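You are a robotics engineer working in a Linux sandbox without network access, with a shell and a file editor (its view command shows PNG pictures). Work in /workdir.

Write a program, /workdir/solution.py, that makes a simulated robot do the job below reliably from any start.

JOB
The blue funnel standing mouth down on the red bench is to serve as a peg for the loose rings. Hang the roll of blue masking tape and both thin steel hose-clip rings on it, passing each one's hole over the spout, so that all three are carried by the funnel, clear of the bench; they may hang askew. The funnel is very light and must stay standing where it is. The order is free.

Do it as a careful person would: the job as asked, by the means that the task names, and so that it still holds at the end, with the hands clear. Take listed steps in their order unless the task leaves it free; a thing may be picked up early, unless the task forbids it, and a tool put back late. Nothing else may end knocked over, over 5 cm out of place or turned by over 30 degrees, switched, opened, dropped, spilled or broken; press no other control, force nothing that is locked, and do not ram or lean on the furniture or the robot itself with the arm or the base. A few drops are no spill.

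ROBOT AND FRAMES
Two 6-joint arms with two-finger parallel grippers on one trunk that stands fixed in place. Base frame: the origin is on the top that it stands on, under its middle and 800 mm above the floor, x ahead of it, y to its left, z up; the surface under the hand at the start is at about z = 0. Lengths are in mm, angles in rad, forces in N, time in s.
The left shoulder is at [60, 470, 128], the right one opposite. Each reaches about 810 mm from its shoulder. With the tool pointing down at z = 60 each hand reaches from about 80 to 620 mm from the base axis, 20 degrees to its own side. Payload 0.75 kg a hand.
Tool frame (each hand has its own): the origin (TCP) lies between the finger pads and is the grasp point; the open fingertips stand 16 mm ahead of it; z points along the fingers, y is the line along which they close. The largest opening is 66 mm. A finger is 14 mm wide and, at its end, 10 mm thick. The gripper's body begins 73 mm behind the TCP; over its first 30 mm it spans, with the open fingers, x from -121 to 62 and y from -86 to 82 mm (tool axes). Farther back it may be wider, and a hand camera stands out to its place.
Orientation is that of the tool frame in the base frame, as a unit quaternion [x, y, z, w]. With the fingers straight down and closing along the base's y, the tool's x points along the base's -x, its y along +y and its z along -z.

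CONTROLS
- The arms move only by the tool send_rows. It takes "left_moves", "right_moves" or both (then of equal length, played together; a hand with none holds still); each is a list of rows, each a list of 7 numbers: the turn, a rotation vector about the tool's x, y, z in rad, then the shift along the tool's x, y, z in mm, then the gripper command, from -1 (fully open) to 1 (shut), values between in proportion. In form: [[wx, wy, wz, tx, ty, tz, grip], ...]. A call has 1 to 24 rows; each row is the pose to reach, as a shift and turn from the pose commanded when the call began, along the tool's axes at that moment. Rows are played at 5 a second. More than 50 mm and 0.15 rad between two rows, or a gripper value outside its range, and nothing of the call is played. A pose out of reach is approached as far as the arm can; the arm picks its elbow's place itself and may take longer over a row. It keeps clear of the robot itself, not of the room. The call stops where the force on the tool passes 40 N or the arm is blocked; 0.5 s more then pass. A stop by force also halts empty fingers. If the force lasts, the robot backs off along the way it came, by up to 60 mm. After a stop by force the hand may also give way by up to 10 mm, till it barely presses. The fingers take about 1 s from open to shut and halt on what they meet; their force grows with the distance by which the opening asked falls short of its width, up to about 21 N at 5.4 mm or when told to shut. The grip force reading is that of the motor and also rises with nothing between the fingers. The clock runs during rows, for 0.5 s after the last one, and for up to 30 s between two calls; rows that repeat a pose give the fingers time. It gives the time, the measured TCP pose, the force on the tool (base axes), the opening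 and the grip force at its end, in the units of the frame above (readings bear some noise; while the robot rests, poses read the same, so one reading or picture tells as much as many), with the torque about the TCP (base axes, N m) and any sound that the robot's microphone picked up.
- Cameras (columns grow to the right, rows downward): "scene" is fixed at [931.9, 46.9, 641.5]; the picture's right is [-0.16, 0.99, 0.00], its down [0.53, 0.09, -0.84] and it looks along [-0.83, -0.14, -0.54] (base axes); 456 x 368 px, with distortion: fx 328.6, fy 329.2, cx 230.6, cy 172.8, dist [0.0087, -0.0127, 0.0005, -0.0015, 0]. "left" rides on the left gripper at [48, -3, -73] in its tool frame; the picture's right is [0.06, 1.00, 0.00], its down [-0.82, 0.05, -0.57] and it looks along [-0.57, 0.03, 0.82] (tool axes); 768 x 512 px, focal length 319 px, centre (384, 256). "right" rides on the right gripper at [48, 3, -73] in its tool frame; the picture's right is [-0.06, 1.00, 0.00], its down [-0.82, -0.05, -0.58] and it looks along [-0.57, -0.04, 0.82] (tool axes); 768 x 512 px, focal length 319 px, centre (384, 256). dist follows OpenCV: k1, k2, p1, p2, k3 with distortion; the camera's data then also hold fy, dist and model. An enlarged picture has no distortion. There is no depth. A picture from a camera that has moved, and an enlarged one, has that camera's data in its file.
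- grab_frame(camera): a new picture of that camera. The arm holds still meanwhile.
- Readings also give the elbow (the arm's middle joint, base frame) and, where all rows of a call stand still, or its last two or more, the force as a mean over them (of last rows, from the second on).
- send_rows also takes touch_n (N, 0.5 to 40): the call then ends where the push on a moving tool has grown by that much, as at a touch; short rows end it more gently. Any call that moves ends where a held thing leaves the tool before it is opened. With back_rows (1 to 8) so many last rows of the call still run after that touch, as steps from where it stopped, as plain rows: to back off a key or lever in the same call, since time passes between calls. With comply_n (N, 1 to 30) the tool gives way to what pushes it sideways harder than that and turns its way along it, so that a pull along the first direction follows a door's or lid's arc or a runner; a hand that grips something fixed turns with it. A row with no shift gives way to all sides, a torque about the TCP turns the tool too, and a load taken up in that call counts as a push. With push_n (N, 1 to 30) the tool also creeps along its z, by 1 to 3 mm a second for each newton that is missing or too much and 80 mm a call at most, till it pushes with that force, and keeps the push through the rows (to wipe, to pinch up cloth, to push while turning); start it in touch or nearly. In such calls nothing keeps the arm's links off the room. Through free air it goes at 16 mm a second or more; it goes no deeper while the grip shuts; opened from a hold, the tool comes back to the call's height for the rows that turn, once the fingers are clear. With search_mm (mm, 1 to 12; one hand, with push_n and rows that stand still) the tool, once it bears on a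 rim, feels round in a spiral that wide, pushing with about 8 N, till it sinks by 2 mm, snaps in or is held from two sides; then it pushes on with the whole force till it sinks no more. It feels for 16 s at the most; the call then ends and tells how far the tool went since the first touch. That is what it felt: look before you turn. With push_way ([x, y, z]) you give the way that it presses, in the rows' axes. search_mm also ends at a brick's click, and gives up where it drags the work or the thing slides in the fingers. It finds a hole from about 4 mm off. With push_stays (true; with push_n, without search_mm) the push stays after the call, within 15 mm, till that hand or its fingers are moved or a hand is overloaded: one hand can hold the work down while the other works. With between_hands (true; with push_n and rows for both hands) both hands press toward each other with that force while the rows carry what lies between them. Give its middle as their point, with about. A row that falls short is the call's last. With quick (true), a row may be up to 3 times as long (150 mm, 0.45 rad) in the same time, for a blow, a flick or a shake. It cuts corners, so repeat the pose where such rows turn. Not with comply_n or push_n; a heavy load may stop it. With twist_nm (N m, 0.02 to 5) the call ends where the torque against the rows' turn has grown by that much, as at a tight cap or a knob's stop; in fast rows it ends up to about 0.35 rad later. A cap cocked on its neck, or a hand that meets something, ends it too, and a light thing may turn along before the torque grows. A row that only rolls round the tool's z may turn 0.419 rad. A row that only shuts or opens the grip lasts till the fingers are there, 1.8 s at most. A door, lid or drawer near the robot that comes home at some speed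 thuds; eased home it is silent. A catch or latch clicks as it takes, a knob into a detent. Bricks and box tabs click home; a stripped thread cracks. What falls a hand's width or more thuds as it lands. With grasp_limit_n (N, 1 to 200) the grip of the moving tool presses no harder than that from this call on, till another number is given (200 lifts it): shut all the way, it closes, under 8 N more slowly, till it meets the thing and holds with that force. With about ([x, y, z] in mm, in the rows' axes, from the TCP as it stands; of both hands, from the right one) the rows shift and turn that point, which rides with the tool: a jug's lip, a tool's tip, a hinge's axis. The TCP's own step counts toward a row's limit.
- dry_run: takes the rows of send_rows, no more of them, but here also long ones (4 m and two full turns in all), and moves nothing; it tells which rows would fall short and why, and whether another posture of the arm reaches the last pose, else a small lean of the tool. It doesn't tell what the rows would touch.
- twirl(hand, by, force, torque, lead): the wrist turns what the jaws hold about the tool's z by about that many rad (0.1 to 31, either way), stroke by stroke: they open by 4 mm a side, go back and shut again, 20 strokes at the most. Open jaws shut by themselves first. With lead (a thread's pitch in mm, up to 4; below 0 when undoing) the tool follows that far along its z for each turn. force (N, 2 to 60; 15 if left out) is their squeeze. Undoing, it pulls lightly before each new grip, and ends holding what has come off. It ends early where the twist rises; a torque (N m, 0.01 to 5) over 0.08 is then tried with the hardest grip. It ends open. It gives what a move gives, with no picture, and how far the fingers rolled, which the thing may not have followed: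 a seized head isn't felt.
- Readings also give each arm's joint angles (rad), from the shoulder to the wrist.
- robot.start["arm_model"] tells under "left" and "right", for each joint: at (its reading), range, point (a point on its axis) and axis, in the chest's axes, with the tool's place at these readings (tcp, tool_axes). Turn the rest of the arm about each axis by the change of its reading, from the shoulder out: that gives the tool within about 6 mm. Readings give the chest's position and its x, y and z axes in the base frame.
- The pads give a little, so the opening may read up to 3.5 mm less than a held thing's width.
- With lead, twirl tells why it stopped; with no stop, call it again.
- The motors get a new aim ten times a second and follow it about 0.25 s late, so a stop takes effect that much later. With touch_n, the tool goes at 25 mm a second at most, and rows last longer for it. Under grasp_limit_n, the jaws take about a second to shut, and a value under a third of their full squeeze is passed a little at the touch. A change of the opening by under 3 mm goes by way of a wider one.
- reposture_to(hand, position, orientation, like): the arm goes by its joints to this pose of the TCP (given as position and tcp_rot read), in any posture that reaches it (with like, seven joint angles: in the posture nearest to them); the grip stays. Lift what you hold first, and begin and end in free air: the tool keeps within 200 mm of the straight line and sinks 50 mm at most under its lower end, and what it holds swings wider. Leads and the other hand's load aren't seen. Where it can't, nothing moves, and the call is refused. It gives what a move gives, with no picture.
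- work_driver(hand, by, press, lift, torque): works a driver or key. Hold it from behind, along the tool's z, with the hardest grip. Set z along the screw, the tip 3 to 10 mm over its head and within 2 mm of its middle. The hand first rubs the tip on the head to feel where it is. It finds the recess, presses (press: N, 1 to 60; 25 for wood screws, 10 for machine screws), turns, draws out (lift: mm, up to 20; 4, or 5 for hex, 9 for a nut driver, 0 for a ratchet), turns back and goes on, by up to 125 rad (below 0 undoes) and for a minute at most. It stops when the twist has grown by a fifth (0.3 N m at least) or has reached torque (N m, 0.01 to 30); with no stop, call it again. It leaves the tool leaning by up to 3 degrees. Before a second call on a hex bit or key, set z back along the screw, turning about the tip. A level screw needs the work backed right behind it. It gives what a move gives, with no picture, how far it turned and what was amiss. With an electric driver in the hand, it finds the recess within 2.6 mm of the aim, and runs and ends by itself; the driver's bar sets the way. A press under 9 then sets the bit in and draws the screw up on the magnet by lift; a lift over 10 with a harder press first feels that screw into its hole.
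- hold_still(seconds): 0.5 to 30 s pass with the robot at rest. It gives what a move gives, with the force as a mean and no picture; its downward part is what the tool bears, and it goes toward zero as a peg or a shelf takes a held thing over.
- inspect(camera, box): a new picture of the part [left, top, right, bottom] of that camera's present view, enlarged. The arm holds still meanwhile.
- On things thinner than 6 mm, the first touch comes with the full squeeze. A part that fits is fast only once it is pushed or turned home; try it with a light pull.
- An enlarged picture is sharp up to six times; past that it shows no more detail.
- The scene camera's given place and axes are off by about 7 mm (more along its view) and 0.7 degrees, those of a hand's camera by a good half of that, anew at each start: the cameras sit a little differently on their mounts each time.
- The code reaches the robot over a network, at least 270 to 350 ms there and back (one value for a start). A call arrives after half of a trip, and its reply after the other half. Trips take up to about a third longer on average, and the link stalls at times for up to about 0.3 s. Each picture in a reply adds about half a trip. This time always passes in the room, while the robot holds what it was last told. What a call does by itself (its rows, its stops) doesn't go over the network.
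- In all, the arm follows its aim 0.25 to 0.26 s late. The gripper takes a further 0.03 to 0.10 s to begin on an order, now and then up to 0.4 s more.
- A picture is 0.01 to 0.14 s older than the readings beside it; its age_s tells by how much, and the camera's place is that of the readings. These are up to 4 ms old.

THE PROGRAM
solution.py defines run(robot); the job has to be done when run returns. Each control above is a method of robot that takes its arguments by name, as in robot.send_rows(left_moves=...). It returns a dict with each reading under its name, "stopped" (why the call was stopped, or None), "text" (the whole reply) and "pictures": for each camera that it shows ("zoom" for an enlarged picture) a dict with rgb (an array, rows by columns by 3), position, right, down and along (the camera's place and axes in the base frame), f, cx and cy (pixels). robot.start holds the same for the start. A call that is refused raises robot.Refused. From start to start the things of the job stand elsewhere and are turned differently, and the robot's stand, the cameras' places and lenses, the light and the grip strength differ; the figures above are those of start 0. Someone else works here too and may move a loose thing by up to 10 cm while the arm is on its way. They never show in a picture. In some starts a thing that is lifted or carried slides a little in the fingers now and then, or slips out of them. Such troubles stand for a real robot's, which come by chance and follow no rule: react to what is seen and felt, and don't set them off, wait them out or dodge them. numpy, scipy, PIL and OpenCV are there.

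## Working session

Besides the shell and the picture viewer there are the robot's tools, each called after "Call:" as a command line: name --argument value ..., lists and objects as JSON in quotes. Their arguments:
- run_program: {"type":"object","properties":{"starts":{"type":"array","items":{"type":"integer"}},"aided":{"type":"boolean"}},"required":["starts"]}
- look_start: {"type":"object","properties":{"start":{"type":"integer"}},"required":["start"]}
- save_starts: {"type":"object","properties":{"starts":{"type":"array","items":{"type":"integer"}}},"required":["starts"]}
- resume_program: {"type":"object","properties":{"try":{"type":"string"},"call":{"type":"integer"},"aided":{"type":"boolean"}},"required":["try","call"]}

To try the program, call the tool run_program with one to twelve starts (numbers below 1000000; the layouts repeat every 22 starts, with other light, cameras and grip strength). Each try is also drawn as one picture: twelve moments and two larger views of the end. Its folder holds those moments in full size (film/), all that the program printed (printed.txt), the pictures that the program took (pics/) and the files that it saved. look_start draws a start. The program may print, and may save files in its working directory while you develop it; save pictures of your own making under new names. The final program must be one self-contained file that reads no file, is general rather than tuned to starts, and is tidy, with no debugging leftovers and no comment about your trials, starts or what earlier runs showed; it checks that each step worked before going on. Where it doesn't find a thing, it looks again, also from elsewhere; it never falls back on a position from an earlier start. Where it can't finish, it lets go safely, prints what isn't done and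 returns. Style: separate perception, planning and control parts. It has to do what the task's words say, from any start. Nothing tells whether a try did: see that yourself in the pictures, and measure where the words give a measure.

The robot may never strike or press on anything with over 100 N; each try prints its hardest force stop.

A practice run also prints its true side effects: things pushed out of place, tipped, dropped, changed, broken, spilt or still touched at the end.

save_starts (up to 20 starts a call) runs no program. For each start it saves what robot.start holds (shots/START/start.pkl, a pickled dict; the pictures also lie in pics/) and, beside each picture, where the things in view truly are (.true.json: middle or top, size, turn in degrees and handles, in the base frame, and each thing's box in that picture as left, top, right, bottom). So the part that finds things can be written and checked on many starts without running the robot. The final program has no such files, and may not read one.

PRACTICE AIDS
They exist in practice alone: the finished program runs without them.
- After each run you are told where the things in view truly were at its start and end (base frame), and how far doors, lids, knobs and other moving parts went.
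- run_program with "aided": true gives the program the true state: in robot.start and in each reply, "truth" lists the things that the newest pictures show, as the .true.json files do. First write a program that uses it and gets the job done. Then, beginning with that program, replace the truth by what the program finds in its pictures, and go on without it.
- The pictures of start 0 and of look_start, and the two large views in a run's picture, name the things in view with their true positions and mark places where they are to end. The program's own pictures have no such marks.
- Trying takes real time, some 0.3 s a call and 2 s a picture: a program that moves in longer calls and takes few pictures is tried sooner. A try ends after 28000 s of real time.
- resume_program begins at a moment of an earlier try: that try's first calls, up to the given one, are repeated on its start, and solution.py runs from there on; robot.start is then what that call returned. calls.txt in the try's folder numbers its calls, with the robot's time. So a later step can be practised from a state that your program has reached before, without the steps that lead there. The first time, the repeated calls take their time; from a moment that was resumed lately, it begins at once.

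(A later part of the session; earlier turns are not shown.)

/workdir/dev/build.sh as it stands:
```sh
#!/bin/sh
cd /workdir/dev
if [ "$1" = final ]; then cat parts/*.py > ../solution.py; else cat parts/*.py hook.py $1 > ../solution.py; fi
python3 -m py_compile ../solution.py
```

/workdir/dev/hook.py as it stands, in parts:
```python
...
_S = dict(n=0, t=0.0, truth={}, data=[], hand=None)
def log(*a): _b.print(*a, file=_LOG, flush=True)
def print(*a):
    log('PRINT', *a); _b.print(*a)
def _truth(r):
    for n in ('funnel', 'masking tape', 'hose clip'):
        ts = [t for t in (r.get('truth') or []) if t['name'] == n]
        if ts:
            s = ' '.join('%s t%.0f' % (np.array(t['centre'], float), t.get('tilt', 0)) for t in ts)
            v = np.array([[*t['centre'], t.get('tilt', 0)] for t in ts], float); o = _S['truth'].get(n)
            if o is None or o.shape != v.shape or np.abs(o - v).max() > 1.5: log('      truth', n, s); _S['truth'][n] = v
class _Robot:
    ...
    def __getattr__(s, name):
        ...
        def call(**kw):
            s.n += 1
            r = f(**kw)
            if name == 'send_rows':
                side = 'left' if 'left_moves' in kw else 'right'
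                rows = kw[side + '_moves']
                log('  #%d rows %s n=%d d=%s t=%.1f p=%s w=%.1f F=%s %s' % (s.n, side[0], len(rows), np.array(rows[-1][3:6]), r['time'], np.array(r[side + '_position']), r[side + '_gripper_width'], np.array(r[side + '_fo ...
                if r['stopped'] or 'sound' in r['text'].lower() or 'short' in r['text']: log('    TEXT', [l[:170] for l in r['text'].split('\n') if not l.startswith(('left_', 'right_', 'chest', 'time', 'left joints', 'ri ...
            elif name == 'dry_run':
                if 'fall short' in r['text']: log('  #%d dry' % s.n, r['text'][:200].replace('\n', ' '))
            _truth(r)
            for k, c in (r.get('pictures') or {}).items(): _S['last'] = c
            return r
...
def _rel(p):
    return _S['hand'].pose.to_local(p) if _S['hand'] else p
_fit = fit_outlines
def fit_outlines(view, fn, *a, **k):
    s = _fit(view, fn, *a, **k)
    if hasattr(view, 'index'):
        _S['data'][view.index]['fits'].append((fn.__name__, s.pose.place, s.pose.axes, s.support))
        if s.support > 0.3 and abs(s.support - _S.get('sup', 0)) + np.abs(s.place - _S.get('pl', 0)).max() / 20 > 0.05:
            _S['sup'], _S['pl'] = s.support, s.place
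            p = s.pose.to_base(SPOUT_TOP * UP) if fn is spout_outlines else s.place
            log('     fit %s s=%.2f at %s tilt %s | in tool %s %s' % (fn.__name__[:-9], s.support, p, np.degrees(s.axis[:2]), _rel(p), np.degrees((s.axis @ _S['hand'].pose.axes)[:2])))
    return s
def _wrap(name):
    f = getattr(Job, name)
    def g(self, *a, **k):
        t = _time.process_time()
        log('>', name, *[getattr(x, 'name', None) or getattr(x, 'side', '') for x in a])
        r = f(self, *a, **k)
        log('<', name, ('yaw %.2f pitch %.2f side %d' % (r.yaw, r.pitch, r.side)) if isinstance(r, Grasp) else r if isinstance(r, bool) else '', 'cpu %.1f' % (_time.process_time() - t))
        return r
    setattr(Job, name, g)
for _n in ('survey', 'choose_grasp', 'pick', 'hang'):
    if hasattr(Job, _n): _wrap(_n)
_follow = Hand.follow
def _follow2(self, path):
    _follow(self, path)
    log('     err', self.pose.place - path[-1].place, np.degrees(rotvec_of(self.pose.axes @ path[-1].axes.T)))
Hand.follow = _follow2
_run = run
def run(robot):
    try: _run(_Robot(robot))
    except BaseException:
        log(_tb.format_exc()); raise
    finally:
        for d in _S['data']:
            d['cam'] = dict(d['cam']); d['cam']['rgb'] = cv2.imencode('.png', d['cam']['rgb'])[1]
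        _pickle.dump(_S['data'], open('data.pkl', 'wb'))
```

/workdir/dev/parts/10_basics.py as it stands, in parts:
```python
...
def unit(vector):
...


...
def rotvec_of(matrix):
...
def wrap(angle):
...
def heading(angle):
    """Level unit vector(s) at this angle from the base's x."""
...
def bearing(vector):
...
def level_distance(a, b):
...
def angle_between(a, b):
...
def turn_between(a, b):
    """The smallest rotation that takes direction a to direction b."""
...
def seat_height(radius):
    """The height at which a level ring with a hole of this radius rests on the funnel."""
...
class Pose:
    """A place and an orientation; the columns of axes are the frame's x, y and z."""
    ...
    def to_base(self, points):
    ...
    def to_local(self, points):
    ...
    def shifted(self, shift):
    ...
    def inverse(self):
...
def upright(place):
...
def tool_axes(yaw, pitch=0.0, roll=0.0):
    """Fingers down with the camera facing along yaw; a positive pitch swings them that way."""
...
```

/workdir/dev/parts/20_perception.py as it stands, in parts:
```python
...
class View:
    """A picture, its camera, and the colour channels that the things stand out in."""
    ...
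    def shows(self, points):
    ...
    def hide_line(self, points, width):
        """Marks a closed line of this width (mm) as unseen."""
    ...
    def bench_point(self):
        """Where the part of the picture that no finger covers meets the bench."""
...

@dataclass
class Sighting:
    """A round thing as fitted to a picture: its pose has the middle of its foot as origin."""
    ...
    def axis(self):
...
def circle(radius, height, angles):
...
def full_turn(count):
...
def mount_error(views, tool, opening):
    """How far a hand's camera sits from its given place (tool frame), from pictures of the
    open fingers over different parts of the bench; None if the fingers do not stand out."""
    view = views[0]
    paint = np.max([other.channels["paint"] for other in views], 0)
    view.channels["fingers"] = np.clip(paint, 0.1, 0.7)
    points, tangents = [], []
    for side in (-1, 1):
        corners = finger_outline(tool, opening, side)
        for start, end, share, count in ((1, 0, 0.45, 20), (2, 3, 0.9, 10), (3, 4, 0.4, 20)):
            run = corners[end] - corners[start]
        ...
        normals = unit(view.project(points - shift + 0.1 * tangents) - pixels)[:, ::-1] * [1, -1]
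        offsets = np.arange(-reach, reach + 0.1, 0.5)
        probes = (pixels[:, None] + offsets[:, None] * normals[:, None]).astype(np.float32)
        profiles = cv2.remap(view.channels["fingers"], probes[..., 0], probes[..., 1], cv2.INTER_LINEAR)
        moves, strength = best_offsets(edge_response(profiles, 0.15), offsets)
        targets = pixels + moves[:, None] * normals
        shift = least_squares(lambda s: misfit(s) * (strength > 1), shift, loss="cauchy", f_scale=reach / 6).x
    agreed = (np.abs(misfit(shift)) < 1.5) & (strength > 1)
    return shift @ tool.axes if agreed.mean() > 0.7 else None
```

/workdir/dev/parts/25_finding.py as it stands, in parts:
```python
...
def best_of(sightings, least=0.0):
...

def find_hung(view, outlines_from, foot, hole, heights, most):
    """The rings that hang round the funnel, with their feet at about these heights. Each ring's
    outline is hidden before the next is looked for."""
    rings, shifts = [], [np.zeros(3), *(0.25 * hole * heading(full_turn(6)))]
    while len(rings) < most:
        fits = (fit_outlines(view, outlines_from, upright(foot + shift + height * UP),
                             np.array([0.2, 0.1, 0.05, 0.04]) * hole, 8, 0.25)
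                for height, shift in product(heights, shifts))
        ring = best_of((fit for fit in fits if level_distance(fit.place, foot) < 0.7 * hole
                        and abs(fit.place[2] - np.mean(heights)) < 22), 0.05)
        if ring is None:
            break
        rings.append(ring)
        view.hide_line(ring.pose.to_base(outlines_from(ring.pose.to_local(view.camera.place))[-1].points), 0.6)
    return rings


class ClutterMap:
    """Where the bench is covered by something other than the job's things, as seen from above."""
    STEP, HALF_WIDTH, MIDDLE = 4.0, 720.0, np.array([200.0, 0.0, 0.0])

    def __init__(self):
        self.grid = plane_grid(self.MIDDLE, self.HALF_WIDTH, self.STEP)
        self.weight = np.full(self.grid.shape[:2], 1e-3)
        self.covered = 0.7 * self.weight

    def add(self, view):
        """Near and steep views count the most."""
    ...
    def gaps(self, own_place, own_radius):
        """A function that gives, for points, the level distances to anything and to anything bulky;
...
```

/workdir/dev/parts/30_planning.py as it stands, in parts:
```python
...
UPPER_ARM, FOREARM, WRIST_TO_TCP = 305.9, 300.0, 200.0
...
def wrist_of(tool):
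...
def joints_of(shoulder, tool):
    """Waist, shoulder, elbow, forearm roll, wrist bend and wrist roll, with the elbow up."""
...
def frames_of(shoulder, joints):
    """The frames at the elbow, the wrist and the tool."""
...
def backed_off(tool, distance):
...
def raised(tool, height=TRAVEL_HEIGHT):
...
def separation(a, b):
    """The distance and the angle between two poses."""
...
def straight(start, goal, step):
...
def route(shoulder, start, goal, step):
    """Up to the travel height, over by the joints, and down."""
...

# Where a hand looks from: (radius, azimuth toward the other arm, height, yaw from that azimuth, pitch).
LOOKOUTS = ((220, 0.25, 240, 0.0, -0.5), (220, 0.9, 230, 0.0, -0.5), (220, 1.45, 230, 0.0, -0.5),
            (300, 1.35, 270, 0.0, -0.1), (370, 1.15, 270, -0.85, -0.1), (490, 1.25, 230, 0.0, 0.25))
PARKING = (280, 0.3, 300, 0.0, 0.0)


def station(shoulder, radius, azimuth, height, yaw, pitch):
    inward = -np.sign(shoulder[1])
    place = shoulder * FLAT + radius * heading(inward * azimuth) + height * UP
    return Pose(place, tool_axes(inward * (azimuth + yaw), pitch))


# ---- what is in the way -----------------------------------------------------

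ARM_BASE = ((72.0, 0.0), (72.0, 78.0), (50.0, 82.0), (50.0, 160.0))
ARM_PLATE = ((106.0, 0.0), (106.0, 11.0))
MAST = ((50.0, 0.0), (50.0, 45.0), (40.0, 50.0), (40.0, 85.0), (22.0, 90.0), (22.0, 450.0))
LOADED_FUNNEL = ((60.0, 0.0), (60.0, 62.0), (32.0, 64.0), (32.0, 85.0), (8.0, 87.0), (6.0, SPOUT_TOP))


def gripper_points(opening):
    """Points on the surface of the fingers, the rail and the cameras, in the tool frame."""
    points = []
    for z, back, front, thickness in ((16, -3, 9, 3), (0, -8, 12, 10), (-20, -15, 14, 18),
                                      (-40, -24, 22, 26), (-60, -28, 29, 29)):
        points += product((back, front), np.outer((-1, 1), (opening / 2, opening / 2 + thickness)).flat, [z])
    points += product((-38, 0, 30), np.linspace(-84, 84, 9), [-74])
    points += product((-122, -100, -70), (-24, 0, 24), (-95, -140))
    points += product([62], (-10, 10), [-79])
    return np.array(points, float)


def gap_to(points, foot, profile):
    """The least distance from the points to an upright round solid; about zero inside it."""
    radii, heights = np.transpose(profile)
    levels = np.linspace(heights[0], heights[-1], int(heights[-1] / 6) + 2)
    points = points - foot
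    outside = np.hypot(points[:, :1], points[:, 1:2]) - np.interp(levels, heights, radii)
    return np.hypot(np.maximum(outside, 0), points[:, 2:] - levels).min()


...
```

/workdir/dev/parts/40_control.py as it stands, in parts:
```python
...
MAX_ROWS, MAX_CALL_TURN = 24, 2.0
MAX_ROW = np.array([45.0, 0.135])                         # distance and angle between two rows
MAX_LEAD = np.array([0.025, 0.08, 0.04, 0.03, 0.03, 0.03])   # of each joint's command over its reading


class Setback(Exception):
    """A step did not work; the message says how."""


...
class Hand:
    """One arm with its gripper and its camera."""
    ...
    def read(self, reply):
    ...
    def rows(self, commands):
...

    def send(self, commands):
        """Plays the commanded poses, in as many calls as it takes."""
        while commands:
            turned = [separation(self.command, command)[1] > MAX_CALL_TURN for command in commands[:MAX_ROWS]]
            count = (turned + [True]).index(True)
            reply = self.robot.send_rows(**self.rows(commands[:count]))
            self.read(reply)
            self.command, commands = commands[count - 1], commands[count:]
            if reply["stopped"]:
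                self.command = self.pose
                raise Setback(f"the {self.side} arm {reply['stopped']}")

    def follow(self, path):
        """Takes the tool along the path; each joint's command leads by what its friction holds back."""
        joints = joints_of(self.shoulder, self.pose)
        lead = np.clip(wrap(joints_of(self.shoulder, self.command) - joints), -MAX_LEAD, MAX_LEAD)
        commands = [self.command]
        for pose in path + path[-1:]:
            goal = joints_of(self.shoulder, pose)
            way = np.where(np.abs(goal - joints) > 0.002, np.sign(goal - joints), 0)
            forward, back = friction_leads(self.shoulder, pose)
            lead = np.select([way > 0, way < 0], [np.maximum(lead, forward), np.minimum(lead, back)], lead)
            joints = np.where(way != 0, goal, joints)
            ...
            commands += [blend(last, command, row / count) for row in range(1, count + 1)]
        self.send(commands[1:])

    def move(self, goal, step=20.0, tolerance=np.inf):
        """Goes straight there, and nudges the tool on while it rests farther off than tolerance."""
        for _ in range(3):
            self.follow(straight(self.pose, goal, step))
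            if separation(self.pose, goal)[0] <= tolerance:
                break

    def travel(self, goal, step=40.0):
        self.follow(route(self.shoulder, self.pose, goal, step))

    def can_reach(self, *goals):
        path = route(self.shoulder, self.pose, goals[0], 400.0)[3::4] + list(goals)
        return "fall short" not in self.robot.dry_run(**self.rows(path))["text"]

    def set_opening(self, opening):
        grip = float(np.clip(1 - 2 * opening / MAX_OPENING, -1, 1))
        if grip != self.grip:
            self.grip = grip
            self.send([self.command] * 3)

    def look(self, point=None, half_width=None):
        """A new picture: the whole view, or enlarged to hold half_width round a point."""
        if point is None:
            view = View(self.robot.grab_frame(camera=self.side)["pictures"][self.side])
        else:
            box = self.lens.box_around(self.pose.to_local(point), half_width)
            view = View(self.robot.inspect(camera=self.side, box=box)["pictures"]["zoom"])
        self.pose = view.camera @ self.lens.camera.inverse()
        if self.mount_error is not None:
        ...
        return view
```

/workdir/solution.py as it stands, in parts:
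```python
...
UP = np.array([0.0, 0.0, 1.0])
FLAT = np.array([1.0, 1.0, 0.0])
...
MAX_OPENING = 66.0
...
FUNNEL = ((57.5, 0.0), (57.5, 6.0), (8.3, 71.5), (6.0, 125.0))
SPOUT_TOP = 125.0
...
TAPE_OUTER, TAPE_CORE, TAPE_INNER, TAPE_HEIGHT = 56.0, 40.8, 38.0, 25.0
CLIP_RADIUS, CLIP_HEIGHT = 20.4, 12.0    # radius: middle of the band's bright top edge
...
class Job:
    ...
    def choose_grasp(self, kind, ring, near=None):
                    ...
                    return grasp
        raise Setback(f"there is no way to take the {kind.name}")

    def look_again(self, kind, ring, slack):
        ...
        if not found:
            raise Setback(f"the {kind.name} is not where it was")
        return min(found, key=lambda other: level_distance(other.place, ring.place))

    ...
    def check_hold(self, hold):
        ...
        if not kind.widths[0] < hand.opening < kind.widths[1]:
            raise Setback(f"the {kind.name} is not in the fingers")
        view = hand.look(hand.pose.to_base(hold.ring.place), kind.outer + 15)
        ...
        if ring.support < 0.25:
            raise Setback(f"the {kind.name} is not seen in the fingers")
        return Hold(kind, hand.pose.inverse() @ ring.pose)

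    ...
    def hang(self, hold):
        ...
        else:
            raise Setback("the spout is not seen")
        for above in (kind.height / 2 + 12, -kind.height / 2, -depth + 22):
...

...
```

```bash
cd /workdir/dev && python3 - <<'E'
p='parts/25_finding.py'; s=open(p).read()
a=s.index('def find_hung'); b=s.index('class ClutterMap')
s=s[:a]+'''def count_hung(view, outlines_from, foot, hole, heights, most):
    """How many rings hang round the funnel, with their feet at about these heights. Each ring's
    outline is hidden before the next is looked for."""
    leans = [np.zeros(3), *(0.25 * heading(full_turn(6)))]
    guesses = [Pose(foot + height * UP + 0.7 * hole * lean, turn_between(UP, unit(UP + lean)))
               for height, lean in product(heights, leans)]
    reaches = np.array([0.2, 0.1, 0.05, 0.04]) * hole
    for count in range(most):
        fits = (fit_outlines(view, outlines_from, guess, reaches, 8, 0.2) for guess in guesses)
        ring = best_of((fit for fit in fits if level_distance(fit.place, foot) < 0.7 * hole
                        and abs(fit.place[2] - np.mean(heights)) < 22), 0.28 if count else 0.4)
        if ring is None:
            return count
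        view.hide_line(ring.pose.to_base(outlines_from(ring.pose.to_local(view.camera.place))[-1].points), 0.6)
    return most


'''+s[b:]
open(p,'w').write(s)

p='parts/30_planning.py'; s=open(p).read()
a=s.index('# Where a hand looks from')
s=s[:a]+'''# Where a hand looks from: (radius, azimuth toward the other arm, height, yaw from that azimuth, pitch).
LOOKOUTS = ((220, 0.25, 240, 0.0, -0.5), (220, 0.9, 230, 0.0, -0.5), (220, 1.45, 230, 0.0, -0.5),
            (300, 1.35, 270, 0.0, -0.1), (370, 1.15, 270, -0.85, -0.1), (490, 1.25, 230, 0.0, 0.25))
MORE_LOOKOUTS = ((430, 0.85, 300, 0.0, 0.1), (380, 0.35, 310, 0.0, 0.0), (300, -0.3, 310, 0.0, -0.2),
                 (240, 0.55, 280, 0.5, -0.4), (240, 1.2, 260, -0.5, -0.4), (330, 1.7, 280, -0.5, -0.1))
PARKING = (280, 0.3, 300, 0.0, 0.0)


def station(shoulder, radius, azimuth, height, yaw, pitch):
    inward = -np.sign(shoulder[1])
    place = shoulder * FLAT + radius * heading(inward * azimuth) + height * UP
    return Pose(place, tool_axes(inward * (azimuth + yaw), pitch))


# ---- what is in the way -----------------------------------------------------

ARM_BASE = ((72.0, 0.0), (72.0, 78.0), (50.0, 82.0), (50.0, 160.0))
ARM_PLATE = ((106.0, 0.0), (106.0, 11.0))
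MAST = ((50.0, 0.0), (50.0, 45.0), (40.0, 50.0), (40.0, 85.0), (22.0, 90.0), (22.0, 450.0))
LOADED_FUNNEL = ((62.0, 0.0), (62.0, 66.0), (36.0, 68.0), (36.0, 88.0), (8.0, 90.0), (6.0, SPOUT_TOP))


def gripper_points(opening):
    """Points on the surface of the fingers, the rail and the cameras, in the tool frame."""
    points = []
    for z, back, front, thickness in ((16, -3, 9, 3), (0, -8, 12, 10), (-20, -15, 14, 18),
                                      (-40, -24, 22, 26), (-60, -28, 29, 29)):
        points += product((back, front), np.outer((-1, 1), (opening / 2, opening / 2 + thickness)).flat, [z])
    points += product((-38, 0, 30), np.linspace(-84, 84, 9), [-74])
    points += product((-122, -100, -70), (-24, 0, 24), (-95, -140))
    points += product([62], (-10, 10), [-79])
    return np.array(points, float)


def gap_to(points, foot, profile):
    """The least distance from the points to an upright round solid; about zero inside it."""
    radii, heights = np.transpose(profile)
    levels = np.linspace(heights[0], heights[-1], int(heights[-1] / 6) + 2)
    points = points - foot
    outside = np.hypot(points[:, :1], points[:, 1:2]) - np.interp(levels, heights, radii)
    return np.hypot(np.maximum(outside, 0), points[:, 2:] - levels).min()


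def crowding(gap, wanted):
    """A cost that grows from 0, at the gap wanted, to 1 at none."""
    return np.maximum(1 - gap / wanted, 0.0) ** 2


def posture_cost(shoulder, tool):
    """How awkward this pose of the tool is for the arm; infinite if out of its reach."""
    slack = UPPER_ARM + FOREARM - np.linalg.norm(wrist_of(tool) - shoulder)
    joints = joints_of(shoulder, tool)
    if slack < 10 or abs(joints[3]) > 1.2 or not 0.25 < joints[4] < 2.1 or abs(joints[5]) > 2.5:
        return np.inf
    elbow, wrist, _ = frames_of(shoulder, joints)
    mast_gap = gap_to(np.linspace(elbow.place, wrist.place, 12), np.zeros(3), MAST) - 35
    return crowding(slack, 70) + 20 * crowding(mast_gap, 40) + 0.08 * joints[5] ** 2


def fixtures(shoulders):
    """The robot's own fixed parts, as solids."""
    return [(np.zeros(3), MAST, 20.0)] + [(shoulder * FLAT, profile, weight) for shoulder in shoulders
                                          for profile, weight in ((ARM_BASE, 20.0), (ARM_PLATE, 1.0))]


class Obstacles:
    """What a hand has to keep clear of round a place: solids, as (foot, profile, weight), and clutter."""

    def __init__(self, solids, clutter, place, radius):
        self.solids = [solid for solid in solids if level_distance(solid[0], place) < 400]
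        self.clutter_gaps = clutter.gaps(place, radius)

    def cost(self, points):
        """The clutter's height is not known: the higher a point is, the less likely it is met."""
        to_any, to_bulky = self.clutter_gaps(points)
        risk = np.maximum(crowding(to_any, 15) * (points[:, 2] < 12) * 0.3,
                          crowding(to_bulky, 35) * np.interp(points[:, 2], (75, 100, 200, 240), (1, 0.1, 0.06, 0)))
        return 6 * risk.max() + 0.15 * risk.sum() + sum(weight * crowding(gap_to(points, foot, profile), 25)
                                                        for foot, profile, weight in self.solids)


# ---- holding the rings ------------------------------------------------------

PAD = np.array([2.5, 0.0, 11.0])     # the part of the pads that takes a ring, in the tool frame
HOVER = 110.0                        # how far back along the fingers an approach begins
YAWS = np.linspace(-2.1, 2.1, 29)    # of the tool, from the way the arm points
PITCHES = (0.0, -0.2, 0.2, -0.4, 0.4, -0.55, 0.55)


@dataclass(frozen=True)
class RingKind:
    """What is known of a kind of ring, and how it is held and hung."""
    name: str
    wanted: int
    find: Callable
    outlines: Callable
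    hung_outlines: Callable
    outer: float
    hole: float
    height: float
    pinch_offset: float              # from its middle to between the pads
    pinch_height: float              # from its foot to the middle of the pads
    widths: tuple                    # the least and the greatest opening that holding it gives
    opening: float                   # with which the fingers come down round it
    letting_go: float                # the opening with which they leave it on the funnel
    lean: float                      # how far it leans when hung, for a finger to clear the spout
    nesting: float                   # how far off the funnel's axis it sits, for each rad that it leans
    drop: float                      # how far over its seat it is let go

    def middle(self, ring):
        return ring.to_base(self.height / 2 * UP)


TAPE = RingKind("roll of tape", 1, find_tapes, tape_outlines, tape_outlines, TAPE_OUTER, TAPE_INNER, TAPE_HEIGHT,
                pinch_offset=47.0, pinch_height=15.0, widths=(13.0, 26.0), opening=46.0, letting_go=26.0,
                lean=0.14, nesting=41.0, drop=11.0)
CLIP = RingKind("hose clip", 2, find_clips, clip_outlines, hung_clip_outlines, 30.0, 20.0, CLIP_HEIGHT,
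                pinch_offset=0.0, pinch_height=7.0, widths=(34.0, 56.0), opening=MAX_OPENING, letting_go=MAX_OPENING,
                lean=0.0, nesting=0.0, drop=20.0)


@dataclass(frozen=True)
class Grasp:
    """A way to take a level ring: the tool's yaw and pitch, and the side its middle lies on."""
    kind: RingKind
    yaw: float
    pitch: float
    side: float

    def pose(self, foot):
        axes = tool_axes(self.yaw, self.pitch)
        height = self.kind.pinch_height + 4 * abs(np.sin(self.pitch))
        pads = foot + height * UP - self.side * self.kind.pinch_offset * axes[:, 1]
        return Pose(pads - axes @ PAD, axes)

    def aim(self, tool, ring):
        """The pose to be read at the grasp. A ring seen aslant tells how the hand really leans."""
        truing = turn_between(ring.axis, UP)
        goal = self.pose(tool.place + truing @ (ring.place - tool.place))
        return Pose(goal.place, truing.T @ goal.axes)

    def can_close(self, tool, ring):
        """Whether the ring lies between the fingers well enough, with the tool where it is."""
        off = self.aim(tool, ring).place - tool.place
        return (abs(off @ heading(self.yaw)) < 12 and abs(off @ tool.axes[:, 1]) < 9
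                and -off[2] < 3 + self.kind.height / 4)


def rank_grasps(shoulder, kind, ring, obstacles):
    """The ways to take this ring off the bench, as (cost, grasp)."""
    foot, ranked = ring.place * FLAT, []
    points = gripper_points(kind.opening)
    sides = (-1.0, 1.0) if kind.pinch_offset else (0.0,)
    for yaw, pitch, side in product(bearing(foot - shoulder) + YAWS, PITCHES, sides):
        grasp = Grasp(kind, yaw, pitch, side)
        tool = grasp.pose(foot)
        cost = 2.5 * pitch ** 2 + max(posture_cost(shoulder, pose) for pose in (tool, raised(backed_off(tool, HOVER))))
        if np.isfinite(cost):
            cost += obstacles.cost(np.vstack([backed_off(tool, back).to_base(points) for back in (0, 35, 70)]))
            if ring.housing is not None:
                cost += min(abs(ring.housing @ tool.axes[:, 1]) / 0.7, 1.0) ** 4
            ranked.append((cost, grasp))
    return ranked


@dataclass(frozen=True)
class Hold:
    """A ring in the fingers; its pose is in the tool frame."""
    kind: RingKind
    ring: Pose

    @property
    def middle(self):
        return self.kind.middle(self.ring)

    def askew(self, axes):
        return angle_between(axes @ self.ring.axes[:, 2], UP)

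    def tool_for(self, axes, point):
        """The pose of the tool that puts the ring round this point of the funnel's axis."""
        nested = point + self.kind.nesting * (axes @ self.ring.axes[:, 2]) * FLAT
        return Pose(nested - axes @ self.middle, axes)


def rank_carries(shoulder, hold, tip, depth, obstacles):
    """The tool's axes for lowering a held ring to this depth under the spout's tip, as (cost, axes)."""
    points, ranked = gripper_points(hold.kind.letting_go), []
    roll = hold.kind.lean * np.sign(hold.ring.place[1])
    for yaw, pitch in product(bearing(tip - shoulder) + YAWS, np.linspace(-0.6, 0.5, 12)):
        axes, askew = tool_axes(yaw, pitch, roll), hold.askew(tool_axes(yaw, pitch))
        low, high = hold.tool_for(axes, tip - depth * UP), raised(hold.tool_for(axes, tip + 60 * UP))
        cost = max(posture_cost(shoulder, pose) for pose in (low, high)) if askew < 0.7 else np.inf
        if np.isfinite(cost):
            cost += 10 * askew ** 2 + 3 * max(pitch, 0) ** 2 + 0.5 * pitch ** 2
            ranked.append((cost + obstacles.cost(low.to_base(points)), axes))
    return ranked


def vantages(lens, hold, axes, height):
    """Offsets of a held ring from the spout's tip, this high over it, that leave the tip in view;
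    the steepest and nearest views come first."""
    tool, ranked = hold.tool_for(axes, np.zeros(3)), []
    eye, middle = tool.to_base([lens.camera.place, hold.middle])
    way = unit(eye * FLAT)
    for shift in np.arange(-45.0, 61.0, 7.5):
        tip = -height * UP - shift * way
        passing = level_distance(eye + (tip - eye) * eye[2] / (eye[2] - tip[2]), middle)
        margin = max(hold.kind.hole - passing, passing - hold.kind.outer)
        hidden = not lens.shows(tool.to_local([tip, tip + 25 * way])).all()
        ranked.append((angle_between(eye - tip, UP) + 0.004 * abs(shift) + 2 * crowding(margin, 18) + 5 * hidden, -tip))
    return cheapest(ranked)


def overlooks(shoulder, point):
    """Poses, in different yaws, from which a hand has this point in view from above."""
    for yaw in bearing(point - shoulder) + np.array([0.0, -0.9, 0.9]):
        poses = [Pose(point - axes @ [-15.0, 0.0, 90.0], axes) for axes in (tool_axes(yaw, pitch) for pitch in PITCHES)]
        yield from cheapest((posture_cost(shoulder, raised(pose)) + pitch ** 2, raised(pose))
                            for pitch, pose in zip(PITCHES, poses))[:1]


def rank_rests(shoulder, hold, taken_from, obstacles):
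    """Poses for putting a held ring down again near where it was taken, as (cost, pose)."""
    rim = hold.ring.to_base(circle(hold.kind.outer, 0.0, full_turn(24))[0])
    points = np.vstack([gripper_points(hold.kind.opening), rim])
    low = taken_from.shifted((8 - taken_from.to_base(points)[:, 2].min()) * UP)
    poses = [low.shifted(distance * way) for distance, way in product((0, 30, 60), heading(full_turn(8)))]
    return [(posture_cost(shoulder, pose) + obstacles.cost(pose.to_base(points))
             + 0.005 * level_distance(pose.place, low.place), pose) for pose in poses]


def cheapest(ranked):
    """The feasible choices among (cost, choice), cheapest first."""
    return [choice for cost, choice in sorted(ranked, key=itemgetter(0)) if np.isfinite(cost)]
'''
open(p,'w').write(s)

p='parts/40_control.py'; s=open(p).read()
s=s.replace('''    def send(self, commands):
        """Plays the commanded poses, in as many calls as it takes."""
        while commands:
            turned = [separation(self.command, command)[1] > MAX_CALL_TURN for command in commands[:MAX_ROWS]]
            count = (turned + [True]).index(True)
            reply = self.robot.send_rows(**self.rows(commands[:count]))
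            self.read(reply)
            self.command, commands = commands[count - 1], commands[count:]
            if reply["stopped"]:
                self.command = self.pose
                raise Setback(f"the {self.side} arm {reply['stopped']}")
''','''    def call(self, control, **arguments):
        try:
            return getattr(self.robot, control)(**arguments)
        except self.robot.Refused as refusal:
            raise Setback(f"{control} was refused: {refusal}") from refusal

    def send(self, commands):
        """Plays the commanded poses, in as many calls as it takes; tells whether all were in reach."""
        while commands:
            turned = [separation(self.command, command)[1] > MAX_CALL_TURN for command in commands[:MAX_ROWS]]
            count = (turned + [True]).index(True)
            reply = self.call("send_rows", **self.rows(commands[:count]))
            self.read(reply)
            self.command, commands = commands[count - 1], commands[count:]
            if reply["stopped"]:
                self.command = self.pose
                raise Setback(f"the {self.side} arm {reply['stopped']}")
            if "out of reach" in reply["text"]:
                self.command = self.pose
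                return False
        return True
''')
s=s.replace('''        self.send(commands[1:])

''','''        return self.send(commands[1:])

''')
a=s.index('    def move(self'); b=s.index('    def set_opening')
s=s[:a]+'''    def move(self, goal, step=20.0, tolerance=np.inf):
        """Goes straight there, as far as it can, and nudges the tool on while it rests farther
        off than tolerance."""
        for _ in range(3):
            in_reach = self.follow(straight(self.pose, goal, step))
            shortfall = separation(self.pose, goal)[0]
            if shortfall <= tolerance or not in_reach:
                break
            if shortfall > MAX_SHORTFALL:
                raise Setback(f"something is in the {self.side} hand's way")

    def travel(self, goal, step=40.0):
        """Goes there, over whatever stands on the bench."""
        in_reach = self.follow(route(self.shoulder, self.pose, goal, step))
        if not in_reach and separation(self.pose, goal)[0] > 2 * MAX_SHORTFALL:
            raise Setback(f"the {self.side} hand cannot get where it should")

    def rise(self):
        """Draws the fingers back along their own length, then lifts them to the travel height."""
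        self.move(backed_off(self.pose, float(np.clip(170 - self.pose.place[2], 0, 90))), step=12)
        self.move(raised(self.pose))

    def can_reach(self, *goals):
        path = route(self.shoulder, self.pose, goals[0], 400.0)[3::4] + list(goals)
        return "fall short" not in self.call("dry_run", **self.rows(path))["text"]

'''+s[b:]
s=s.replace('View(self.robot.grab_frame(camera=self.side)','View(self.call("grab_frame", camera=self.side)').replace('View(self.robot.inspect(camera=self.side, box=box)','View(self.call("inspect", camera=self.side, box=box)')
s=s.replace('''

class Setback''','''MAX_SHORTFALL = 14.0                                      # that friction and sag can account for


class Setback''',1).replace('over its reading\n\nMAX_SHORT','over its reading\nMAX_SHORT')
open(p,'w').write(s)
E
cat > parts/50_job.py <<'E'


# =============================================================================
# The job
# =============================================================================

ATTEMPTS = 7                         # for each ring
APPROACH = ((45, 25), (22, 15), (0, 12))   # stages: (distance short of the grasp, how far off the ring may be)


class Bench:
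    """What is known of the things on the bench."""

    def __init__(self, shoulders):
        self.fixtures = fixtures(shoulders)
        self.clutter = ClutterMap()
        self.funnel = None           # the middle of its foot
        self.loose = {TAPE: [], CLIP: []}
        self.hung = {TAPE: 0, CLIP: 0}

    @property
    def tip(self):
        return self.funnel + SPOUT_TOP * UP

    def missing(self, kind):
        return kind.wanted - self.hung[kind]

    def on_funnel(self, ring):
        return self.funnel is not None and level_distance(ring.place, self.funnel) < 45

    def recall(self, kind, ring):
        """The known rings that are this one."""
        return [other for other in self.loose[kind] if level_distance(other.place, ring.place) < 40]

    def forget(self, kind, ring):
        self.loose[kind] = [other for other in self.loose[kind] if other not in self.recall(kind, ring)]

    def remember(self, kind, ring):
        ring = best_of([ring, *self.recall(kind, ring)])
        self.forget(kind, ring)
        self.loose[kind].append(ring)

    def obstacles(self, place, radius):
        """All but the thing that stands at this place."""
        solids = [(self.funnel, LOADED_FUNNEL if any(self.hung.values()) else FUNNEL, 20.0)]
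        solids += [(ring.place * FLAT, ((kind.outer, 0.0), (kind.outer, kind.height)), 2.0)
                   for kind, rings in self.loose.items() for ring in rings]
        solids = [solid for solid in solids if level_distance(solid[0], place) > 20]
        return Obstacles(self.fixtures + solids, self.clutter, place, radius)


class Job:
    """Hangs the rings one after the other; after any setback it lets go and starts that ring anew."""

    def __init__(self, robot):
        self.hands = [Hand(robot, side) for side in ("left", "right")]
        self.hand = self.hands[0]
        self.bench = Bench([hand.shoulder for hand in self.hands])
        self.hold = None             # the ring in the fingers
        self.taken_from = None       # the tool's pose when it took that ring
        self.tried = []              # (place, yaw) of the grasps that were carried out to the end

    # ---- searching ----------------------------------------------------------

    def look_closely(self, kind, ring, slack):
        """The ring in an enlarged picture, if it is within slack of where it was."""
        found = kind.find(self.hand.look(ring.place, kind.outer + slack + 10), ring.place, slack)
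        return best_of(other for other in found if level_distance(other.place, ring.place) < slack)

    def scan(self):
        """Notes what the hand sees from where it is; doubtful rings get a closer look."""
        bench, view = self.bench, self.hand.look()
        bench.clutter.add(view)
        funnel = find_funnel(view, view.bench_point(), 300)
        if funnel:
            bench.funnel = funnel.place * FLAT
        for kind in filter(bench.missing, bench.loose):
            for ring in kind.find(view, view.bench_point(), 260):
                if ring.support < 0.65 and not bench.on_funnel(ring) and not bench.recall(kind, ring):
                    ring = self.look_closely(kind, ring, 15)
                if ring and ring.support > 0.42 and not bench.on_funnel(ring):
                    bench.remember(kind, ring)
        return view

    def survey(self, lookouts, enough=lambda: False):
        hand, views = self.hand, []
        for lookout in lookouts:
            if not enough():
                hand.travel(station(hand.shoulder, *lookout))
                views.append(self.scan())
        return views

    def use(self, hand):
        """Works with this hand from now on. At its first use it surveys its side of the bench."""
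        if hand is not self.hand:
            self.park()
            self.hand = hand
        if hand.mount_error is None:
            hand.mount_error = mount_error(self.survey(LOOKOUTS)[::-1], hand.pose, hand.opening)

    def search(self, enough):
        """Looks from here, then from all lookouts of both hands, until enough() holds."""
        if not enough():
            self.scan()
        for hand in sorted(self.hands, key=lambda other: other is not self.hand):
            if not enough():
                surveyed = hand.mount_error is not None
                self.use(hand)
                self.survey(LOOKOUTS[::-1] * surveyed + MORE_LOOKOUTS, enough)
        return enough()

    def inspect_funnel(self, kind):
        """Finds the spout from above and counts the rings of this kind that hang round it."""
        hand, bench, count = self.hand, self.bench, None
        seat = seat_height(kind.hole)
        for pose in overlooks(hand.shoulder, bench.tip):
            hand.travel(pose)
            view = hand.look(bench.tip - 50 * UP, 80)
            tip = find_spout(view, bench.tip, 40)
            if tip is None:
                tip = find_spout(hand.look(), bench.tip, 130)
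                bench.funnel = bench.funnel if tip is None else tip * FLAT
                continue
            bench.funnel = tip * FLAT
            count = count_hung(view, kind.hung_outlines, bench.funnel, kind.hole,
                               seat + kind.height * np.arange(kind.wanted), bench.hung[kind] + 1)
            if count > bench.hung[kind]:
                break
        if count is None:
            raise Setback("the funnel is not seen standing")
        return count

    # ---- picking ------------------------------------------------------------

    def grasps(self, hand, kind, ring):
        """As (cost, grasp); those like one that was tried on a ring at this place cost more."""
        yaws = [yaw for place, yaw in self.tried if level_distance(place, ring.place) < 30]
        ranked = rank_grasps(hand.shoulder, kind, ring, self.bench.obstacles(ring.place * FLAT, kind.outer))
        return [(cost + sum(3 * crowding(abs(np.sin(grasp.yaw - yaw)), 0.7) for yaw in yaws), grasp)
                for cost, grasp in ranked]

    def choose_hand(self, kind, ring):
        def cost(hand):
            if not any(overlooks(hand.shoulder, self.bench.tip)):
                return np.inf
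            return min((cost for cost, _ in self.grasps(hand, kind, ring)), default=1e3) + 2 * (hand is not self.hand)

        return min(self.hands, key=cost)

    def choose_grasp(self, kind, ring, near=None):
        """The best grasp that the arm can reach, with a margin to its own body if there is room."""
        hand, ranked = self.hand, self.grasps(self.hand, kind, ring)
        if near:
            ranked = [(cost + 0.3 * abs(wrap(grasp.yaw - near.yaw)), grasp) for cost, grasp in ranked]
        for margin, count in ((14.0, 12), (6.0, 12), (0.0, 12), (-8.0, 30)):
            for grasp in cheapest(ranked)[:count]:
                goal = grasp.aim(hand.pose, ring) if near else grasp.pose(ring.place * FLAT)
                inward = unit((hand.shoulder - goal.place) * FLAT)
                if hand.can_reach(backed_off(goal, HOVER), goal.shifted(margin * (inward - UP / 3))):
                    return grasp
        raise Setback(f"there is no way to take the {kind.name}")

    def look_again(self, kind, ring, slack):
        ring = self.look_closely(kind, ring, slack)
        if ring is None:
            raise Setback(f"the {kind.name} is not where it was")
        return ring

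    def pick(self, kind, ring):
        """Comes down on the ring in stages, aiming anew from a picture at each, and lifts it."""
        self.use(self.choose_hand(kind, ring))
        hand = self.hand
        self.bench.forget(kind, ring)
        grasp = self.choose_grasp(kind, ring)
        hand.travel(backed_off(grasp.pose(ring.place * FLAT), HOVER))
        self.bench.clutter.add(hand.look())
        ring = self.look_again(kind, ring, 50)
        grasp = self.choose_grasp(kind, ring, near=grasp)
        hand.set_opening(kind.opening)
        hover = backed_off(grasp.aim(hand.pose, ring), HOVER)
        if (separation(hand.pose, hover) > [50, 0.4]).any():
            hand.travel(hover)
        else:
            hand.move(hover)
        self.tried.append((ring.place, grasp.yaw))
        for back, slack in APPROACH:
            ring = self.look_again(kind, ring, slack + 15 * (back == APPROACH[0][0]))
            hand.move(backed_off(grasp.aim(hand.pose, ring), back), step=15, tolerance=2.5 + back / 10)
        ring = self.look_again(kind, ring, 12)
        if separation(hand.pose, grasp.aim(hand.pose, ring))[0] > 3.5:
            hand.move(grasp.aim(hand.pose, ring), tolerance=2.5)
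        if not grasp.can_close(hand.pose, ring):
            raise Setback(f"the fingers do not get round the {kind.name}")
        held = hand.pose.inverse() @ ring.pose
        self.taken_from = hand.pose
        self.hold = Hold(kind, held.shifted([0.0, grasp.side * kind.pinch_offset - held.place[1], 0.0]))
        hand.set_opening(kind.widths[0] - 4)
        hand.move(backed_off(hand.pose, 35), step=10)
        self.check_hold()

    def holds_something(self):
        return self.hold is not None and self.hold.kind.widths[0] < self.hand.opening < self.hold.kind.widths[1]

    def check_hold(self, view=None):
        """Measures how the ring sits in the fingers now."""
        hand, kind = self.hand, self.hold.kind
        if not self.holds_something():
            raise Setback(f"the {kind.name} is not in the fingers")
        view = view or hand.look(hand.pose.to_base(self.hold.middle), kind.outer + 15)
        ring = find_held(view, kind.outlines, hand.pose @ self.hold.ring, hand.pose @ upright(PAD))
        if ring is None:
            raise Setback(f"the {kind.name} is not seen in the fingers")
        self.hold = Hold(kind, hand.pose.inverse() @ ring.pose)

    # ---- hanging ------------------------------------------------------------

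    def release_depth(self):
        """How far under the spout's tip the held ring's middle is to be let go."""
        kind = self.hold.kind
        return SPOUT_TOP - seat_height(kind.hole) - kind.height / 2 - kind.drop - CLIP_HEIGHT * self.bench.hung[CLIP]

    def choose_carry(self):
        hand, bench = self.hand, self.bench
        obstacles = bench.obstacles(bench.funnel, TAPE_OUTER + 20)
        for axes in cheapest(rank_carries(hand.shoulder, self.hold, bench.tip, self.release_depth(), obstacles))[:15]:
            if hand.can_reach(*(self.hold.tool_for(axes, bench.tip + rise * UP) for rise in (60, -self.release_depth()))):
                return axes
        raise Setback(f"the {self.hold.kind.name} cannot be brought over the spout as it is held")

    def carry_to_spout(self):
        """Takes the ring to where the spout's tip shows below it; gives the tool's axes and the tip."""
        hand, bench, misses = self.hand, self.bench, 0
        for _ in range(5):
            axes = self.choose_carry()
            planned = self.hold.askew(axes)
            offset = vantages(hand.lens, self.hold, axes, 50 + self.hold.kind.height / 2)[2 * misses]
            hand.travel(self.hold.tool_for(axes, bench.tip + offset), step=30)
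            view = hand.look()
            self.check_hold(view)
            tip = find_spout(view, bench.tip, 130 if misses else 50)
            if tip is None:
                misses += 1
                continue
            bench.funnel = tip * FLAT
            if self.hold.askew(axes) < planned + 0.15:
                return axes, bench.tip
        raise Setback("the spout is not seen")

    def check_ring_and_spout(self, tip, slack):
        """Measures both in one picture; gives the tip, or None where it does not show."""
        hand = self.hand
        view = hand.look(hand.pose.to_base(self.hold.middle), self.hold.kind.outer + 20)
        self.check_hold(view)
        return find_spout(view, tip, slack)

    def line_up(self, axes, tip):
        """Brings the ring just over the tip, until a picture shows the two in line; gives the tip."""
        hand, kind = self.hand, self.hold.kind
        clearance = 22.0
        for _ in range(5):
            lowest = kind.height / 2 + kind.outer * np.sin(self.hold.askew(axes)) / 2
            hand.move(self.hold.tool_for(axes, tip + (lowest + clearance) * UP), step=12, tolerance=2.5)
            seen = self.check_ring_and_spout(tip, 20)
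            if seen is None:
                clearance += 9.0
                continue
            tip = seen
            if level_distance(self.hold.tool_for(axes, tip).place, hand.pose.place) < 5:
                return tip
        raise Setback(f"the {kind.name} is not seen in line with the spout")

    def hang(self):
        """Passes the held ring over the spout, lowers it nearly to its seat and lets it go."""
        hand, kind = self.hand, self.hold.kind
        axes, tip = self.carry_to_spout()
        tip = self.line_up(axes, tip)
        hand.move(self.hold.tool_for(axes, tip - (kind.height / 2 + 4) * UP), step=10, tolerance=2.5)
        seen = self.check_ring_and_spout(tip, 10)
        tip = tip if seen is None else seen
        if level_distance(hand.pose.to_base(self.hold.middle), tip) > kind.hole - FUNNEL[-1][0]:
            raise Setback(f"the {kind.name} is not round the spout")
        hand.move(self.hold.tool_for(axes, tip - self.release_depth() * UP), step=8)
        self.let_go()

    # ---- letting go ---------------------------------------------------------

    def let_go(self):
        hand = self.hand
        if self.hold:
            hand.set_opening(max(self.hold.kind.letting_go, hand.opening + 6))
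            self.hold = None
        hand.rise()
        hand.set_opening(MAX_OPENING)

    def put_down(self):
        """Lifts the held ring straight up, and lays it on a clear spot near where it was taken."""
        hand, hold = self.hand, self.hold
        obstacles = self.bench.obstacles(self.taken_from.to_base(hold.middle) * FLAT, hold.kind.outer)
        rest = cheapest(rank_rests(hand.shoulder, hold, self.taken_from, obstacles) + [(1e3, self.taken_from)])[0]
        if level_distance(hand.pose.place, rest.place) > 100:
            hand.travel(backed_off(rest, HOVER), step=30)
        hand.move(backed_off(rest, 30), step=15)
        hand.move(rest, step=10)

    def recover(self):
        """Leaves the hand empty, open and high, whatever it was doing."""
        for _ in range(3):
            try:
                if self.holds_something():
                    self.put_down()
                return self.let_go()
            except Setback as setback:
                print(f"While letting go: {setback}.")
        return self.let_go()

    def park(self):
        self.hand.travel(station(self.hand.shoulder, *PARKING))

    # ---- the whole job ------------------------------------------------------

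    def hang_next(self, kind):
        """One attempt at hanging a ring of this kind; False if there is none to be found."""
        bench = self.bench
        found = self.search(lambda: bench.loose[kind])
        if found:
            self.pick(kind, best_of(found))
            self.hang()
        else:
            self.use(min(self.hands, key=lambda hand: level_distance(hand.shoulder, bench.funnel)))
        count = self.inspect_funnel(kind)
        if count > bench.hung[kind]:
            bench.hung[kind] = count
        elif found:
            raise Setback(f"the {kind.name} is not seen on the funnel")
        return bool(found)

    def hang_all(self, kind):
        for _ in range(ATTEMPTS * kind.wanted):
            try:
                if not self.bench.missing(kind) or not self.hang_next(kind):
                    break
            except Setback as setback:
                print(f"Trying again: {setback}.")
                self.recover()

    def run(self):
        bench = self.bench
        try:
            self.use(self.hand)
            if self.search(lambda: bench.funnel is not None):
                self.hang_all(TAPE)
                self.hang_all(CLIP)
            else:
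                print("The funnel was not found.")
            self.park()
        except Setback as setback:
            print(f"Giving up: {setback}.")
        for kind in bench.hung:
            state = "Not done" if bench.missing(kind) else "Done"
            print(f"{state}: {kind.name}, {bench.hung[kind]} of {kind.wanted} seen hanging on the funnel.")


def run(robot):
    Job(robot).run()
E
python3 - <<'E'
p='/workdir/dev/parts/20_perception.py'; s=open(p).read()
s=s.replace('''@dataclass
class Sighting''','''@dataclass(eq=False)
class Sighting''')
s=s.replace('''open fingers over different parts of the bench; None if the fingers do not stand out."""''','''open fingers over different parts of the bench; zero if the fingers do not stand out."""''')
s=s.replace('if agreed.mean() > 0.7 else None','if agreed.mean() > 0.7 else np.zeros(3)')
open(p,'w').write(s)
p='/workdir/dev/hook.py'; s=open(p).read()
s=s.replace("for _n in ('survey', 'choose_grasp', 'pick', 'hang'):","for _n in ('survey', 'choose_grasp', 'pick', 'carry_to_spout', 'line_up', 'let_go', 'put_down', 'inspect_funnel'):")
s=s.replace("r if isinstance(r, bool) else ''","r if isinstance(r, int) else ''")
s=s.replace('''    _follow(self, path)
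    log('     err', self.pose.place - path[-1].place, np.degrees(rotvec_of(self.pose.axes @ path[-1].axes.T)))
''','''    r = _follow(self, path)
    log('     err', self.pose.place - path[-1].place, np.degrees(rotvec_of(self.pose.axes @ path[-1].axes.T)))
    return r
''')
s=s.replace("[l[:170] for l in","[l[:260] for l in")
# log results of the finders rather than of every fit
a=s.index('_fit = fit_outlines'); b=s.index('def _wrap')
s=s[:a]+'''_fit = fit_outlines
def fit_outlines(view, fn, *a, **k):
    s = _fit(view, fn, *a, **k)
    if hasattr(view, 'index'): _S['data'][view.index]['fits'].append((fn.__name__, s.pose.place, s.pose.axes, s.support))
    return s
def _say(tag, s):
    log('     fit %s s=%.2f at %s tilt %s | in tool %s %s' % (tag, s.support, s.place, np.degrees(s.axis[:2]), _rel(s.place), np.degrees((s.axis @ _S['hand'].pose.axes)[:2])))
def _finder(tag, f):
    def g(*a, **k):
        r = f(*a, **k)
        if isinstance(r, np.ndarray): log('     fit spout at', r, '| in tool', _rel(r))
        else:
            for s in (r if isinstance(r, list) else [r] if r else []): _say(tag, s)
        return r
    return g
for _k in (TAPE, CLIP): object.__setattr__(_k, 'find', _finder(_k.name[-4:], _k.find))
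find_funnel, find_held, find_spout = _finder('funnel', find_funnel), _finder('held', find_held), _finder('spout', find_spout)
'''+s[b:]
s=s.replace("        _pickle.dump(_S['data']","        log('END t', _S.get('time'), 'mount', _S['hand'].mount_error)\n        _pickle.dump(_S['data']").replace("            _truth(r)\n            for k","            _truth(r); _S['time'] = r.get('time', _S.get('time'))\n            for k")
open(p,'w').write(s)
E
sed -n 1,16p parts/40_control.py; ./build.sh
```

```text
# =============================================================================
# Control
# =============================================================================

MAX_ROWS, MAX_CALL_TURN = 24, 2.0
MAX_ROW = np.array([45.0, 0.135])                         # distance and angle between two rows
MAX_LEAD = np.array([0.025, 0.08, 0.04, 0.03, 0.03, 0.03])   # of each joint's command over its reading
MAX_SHORTFALL = 14.0                                      # that friction and sag can account for


class Setback(Exception):
    """A step did not work; the message says how."""
```

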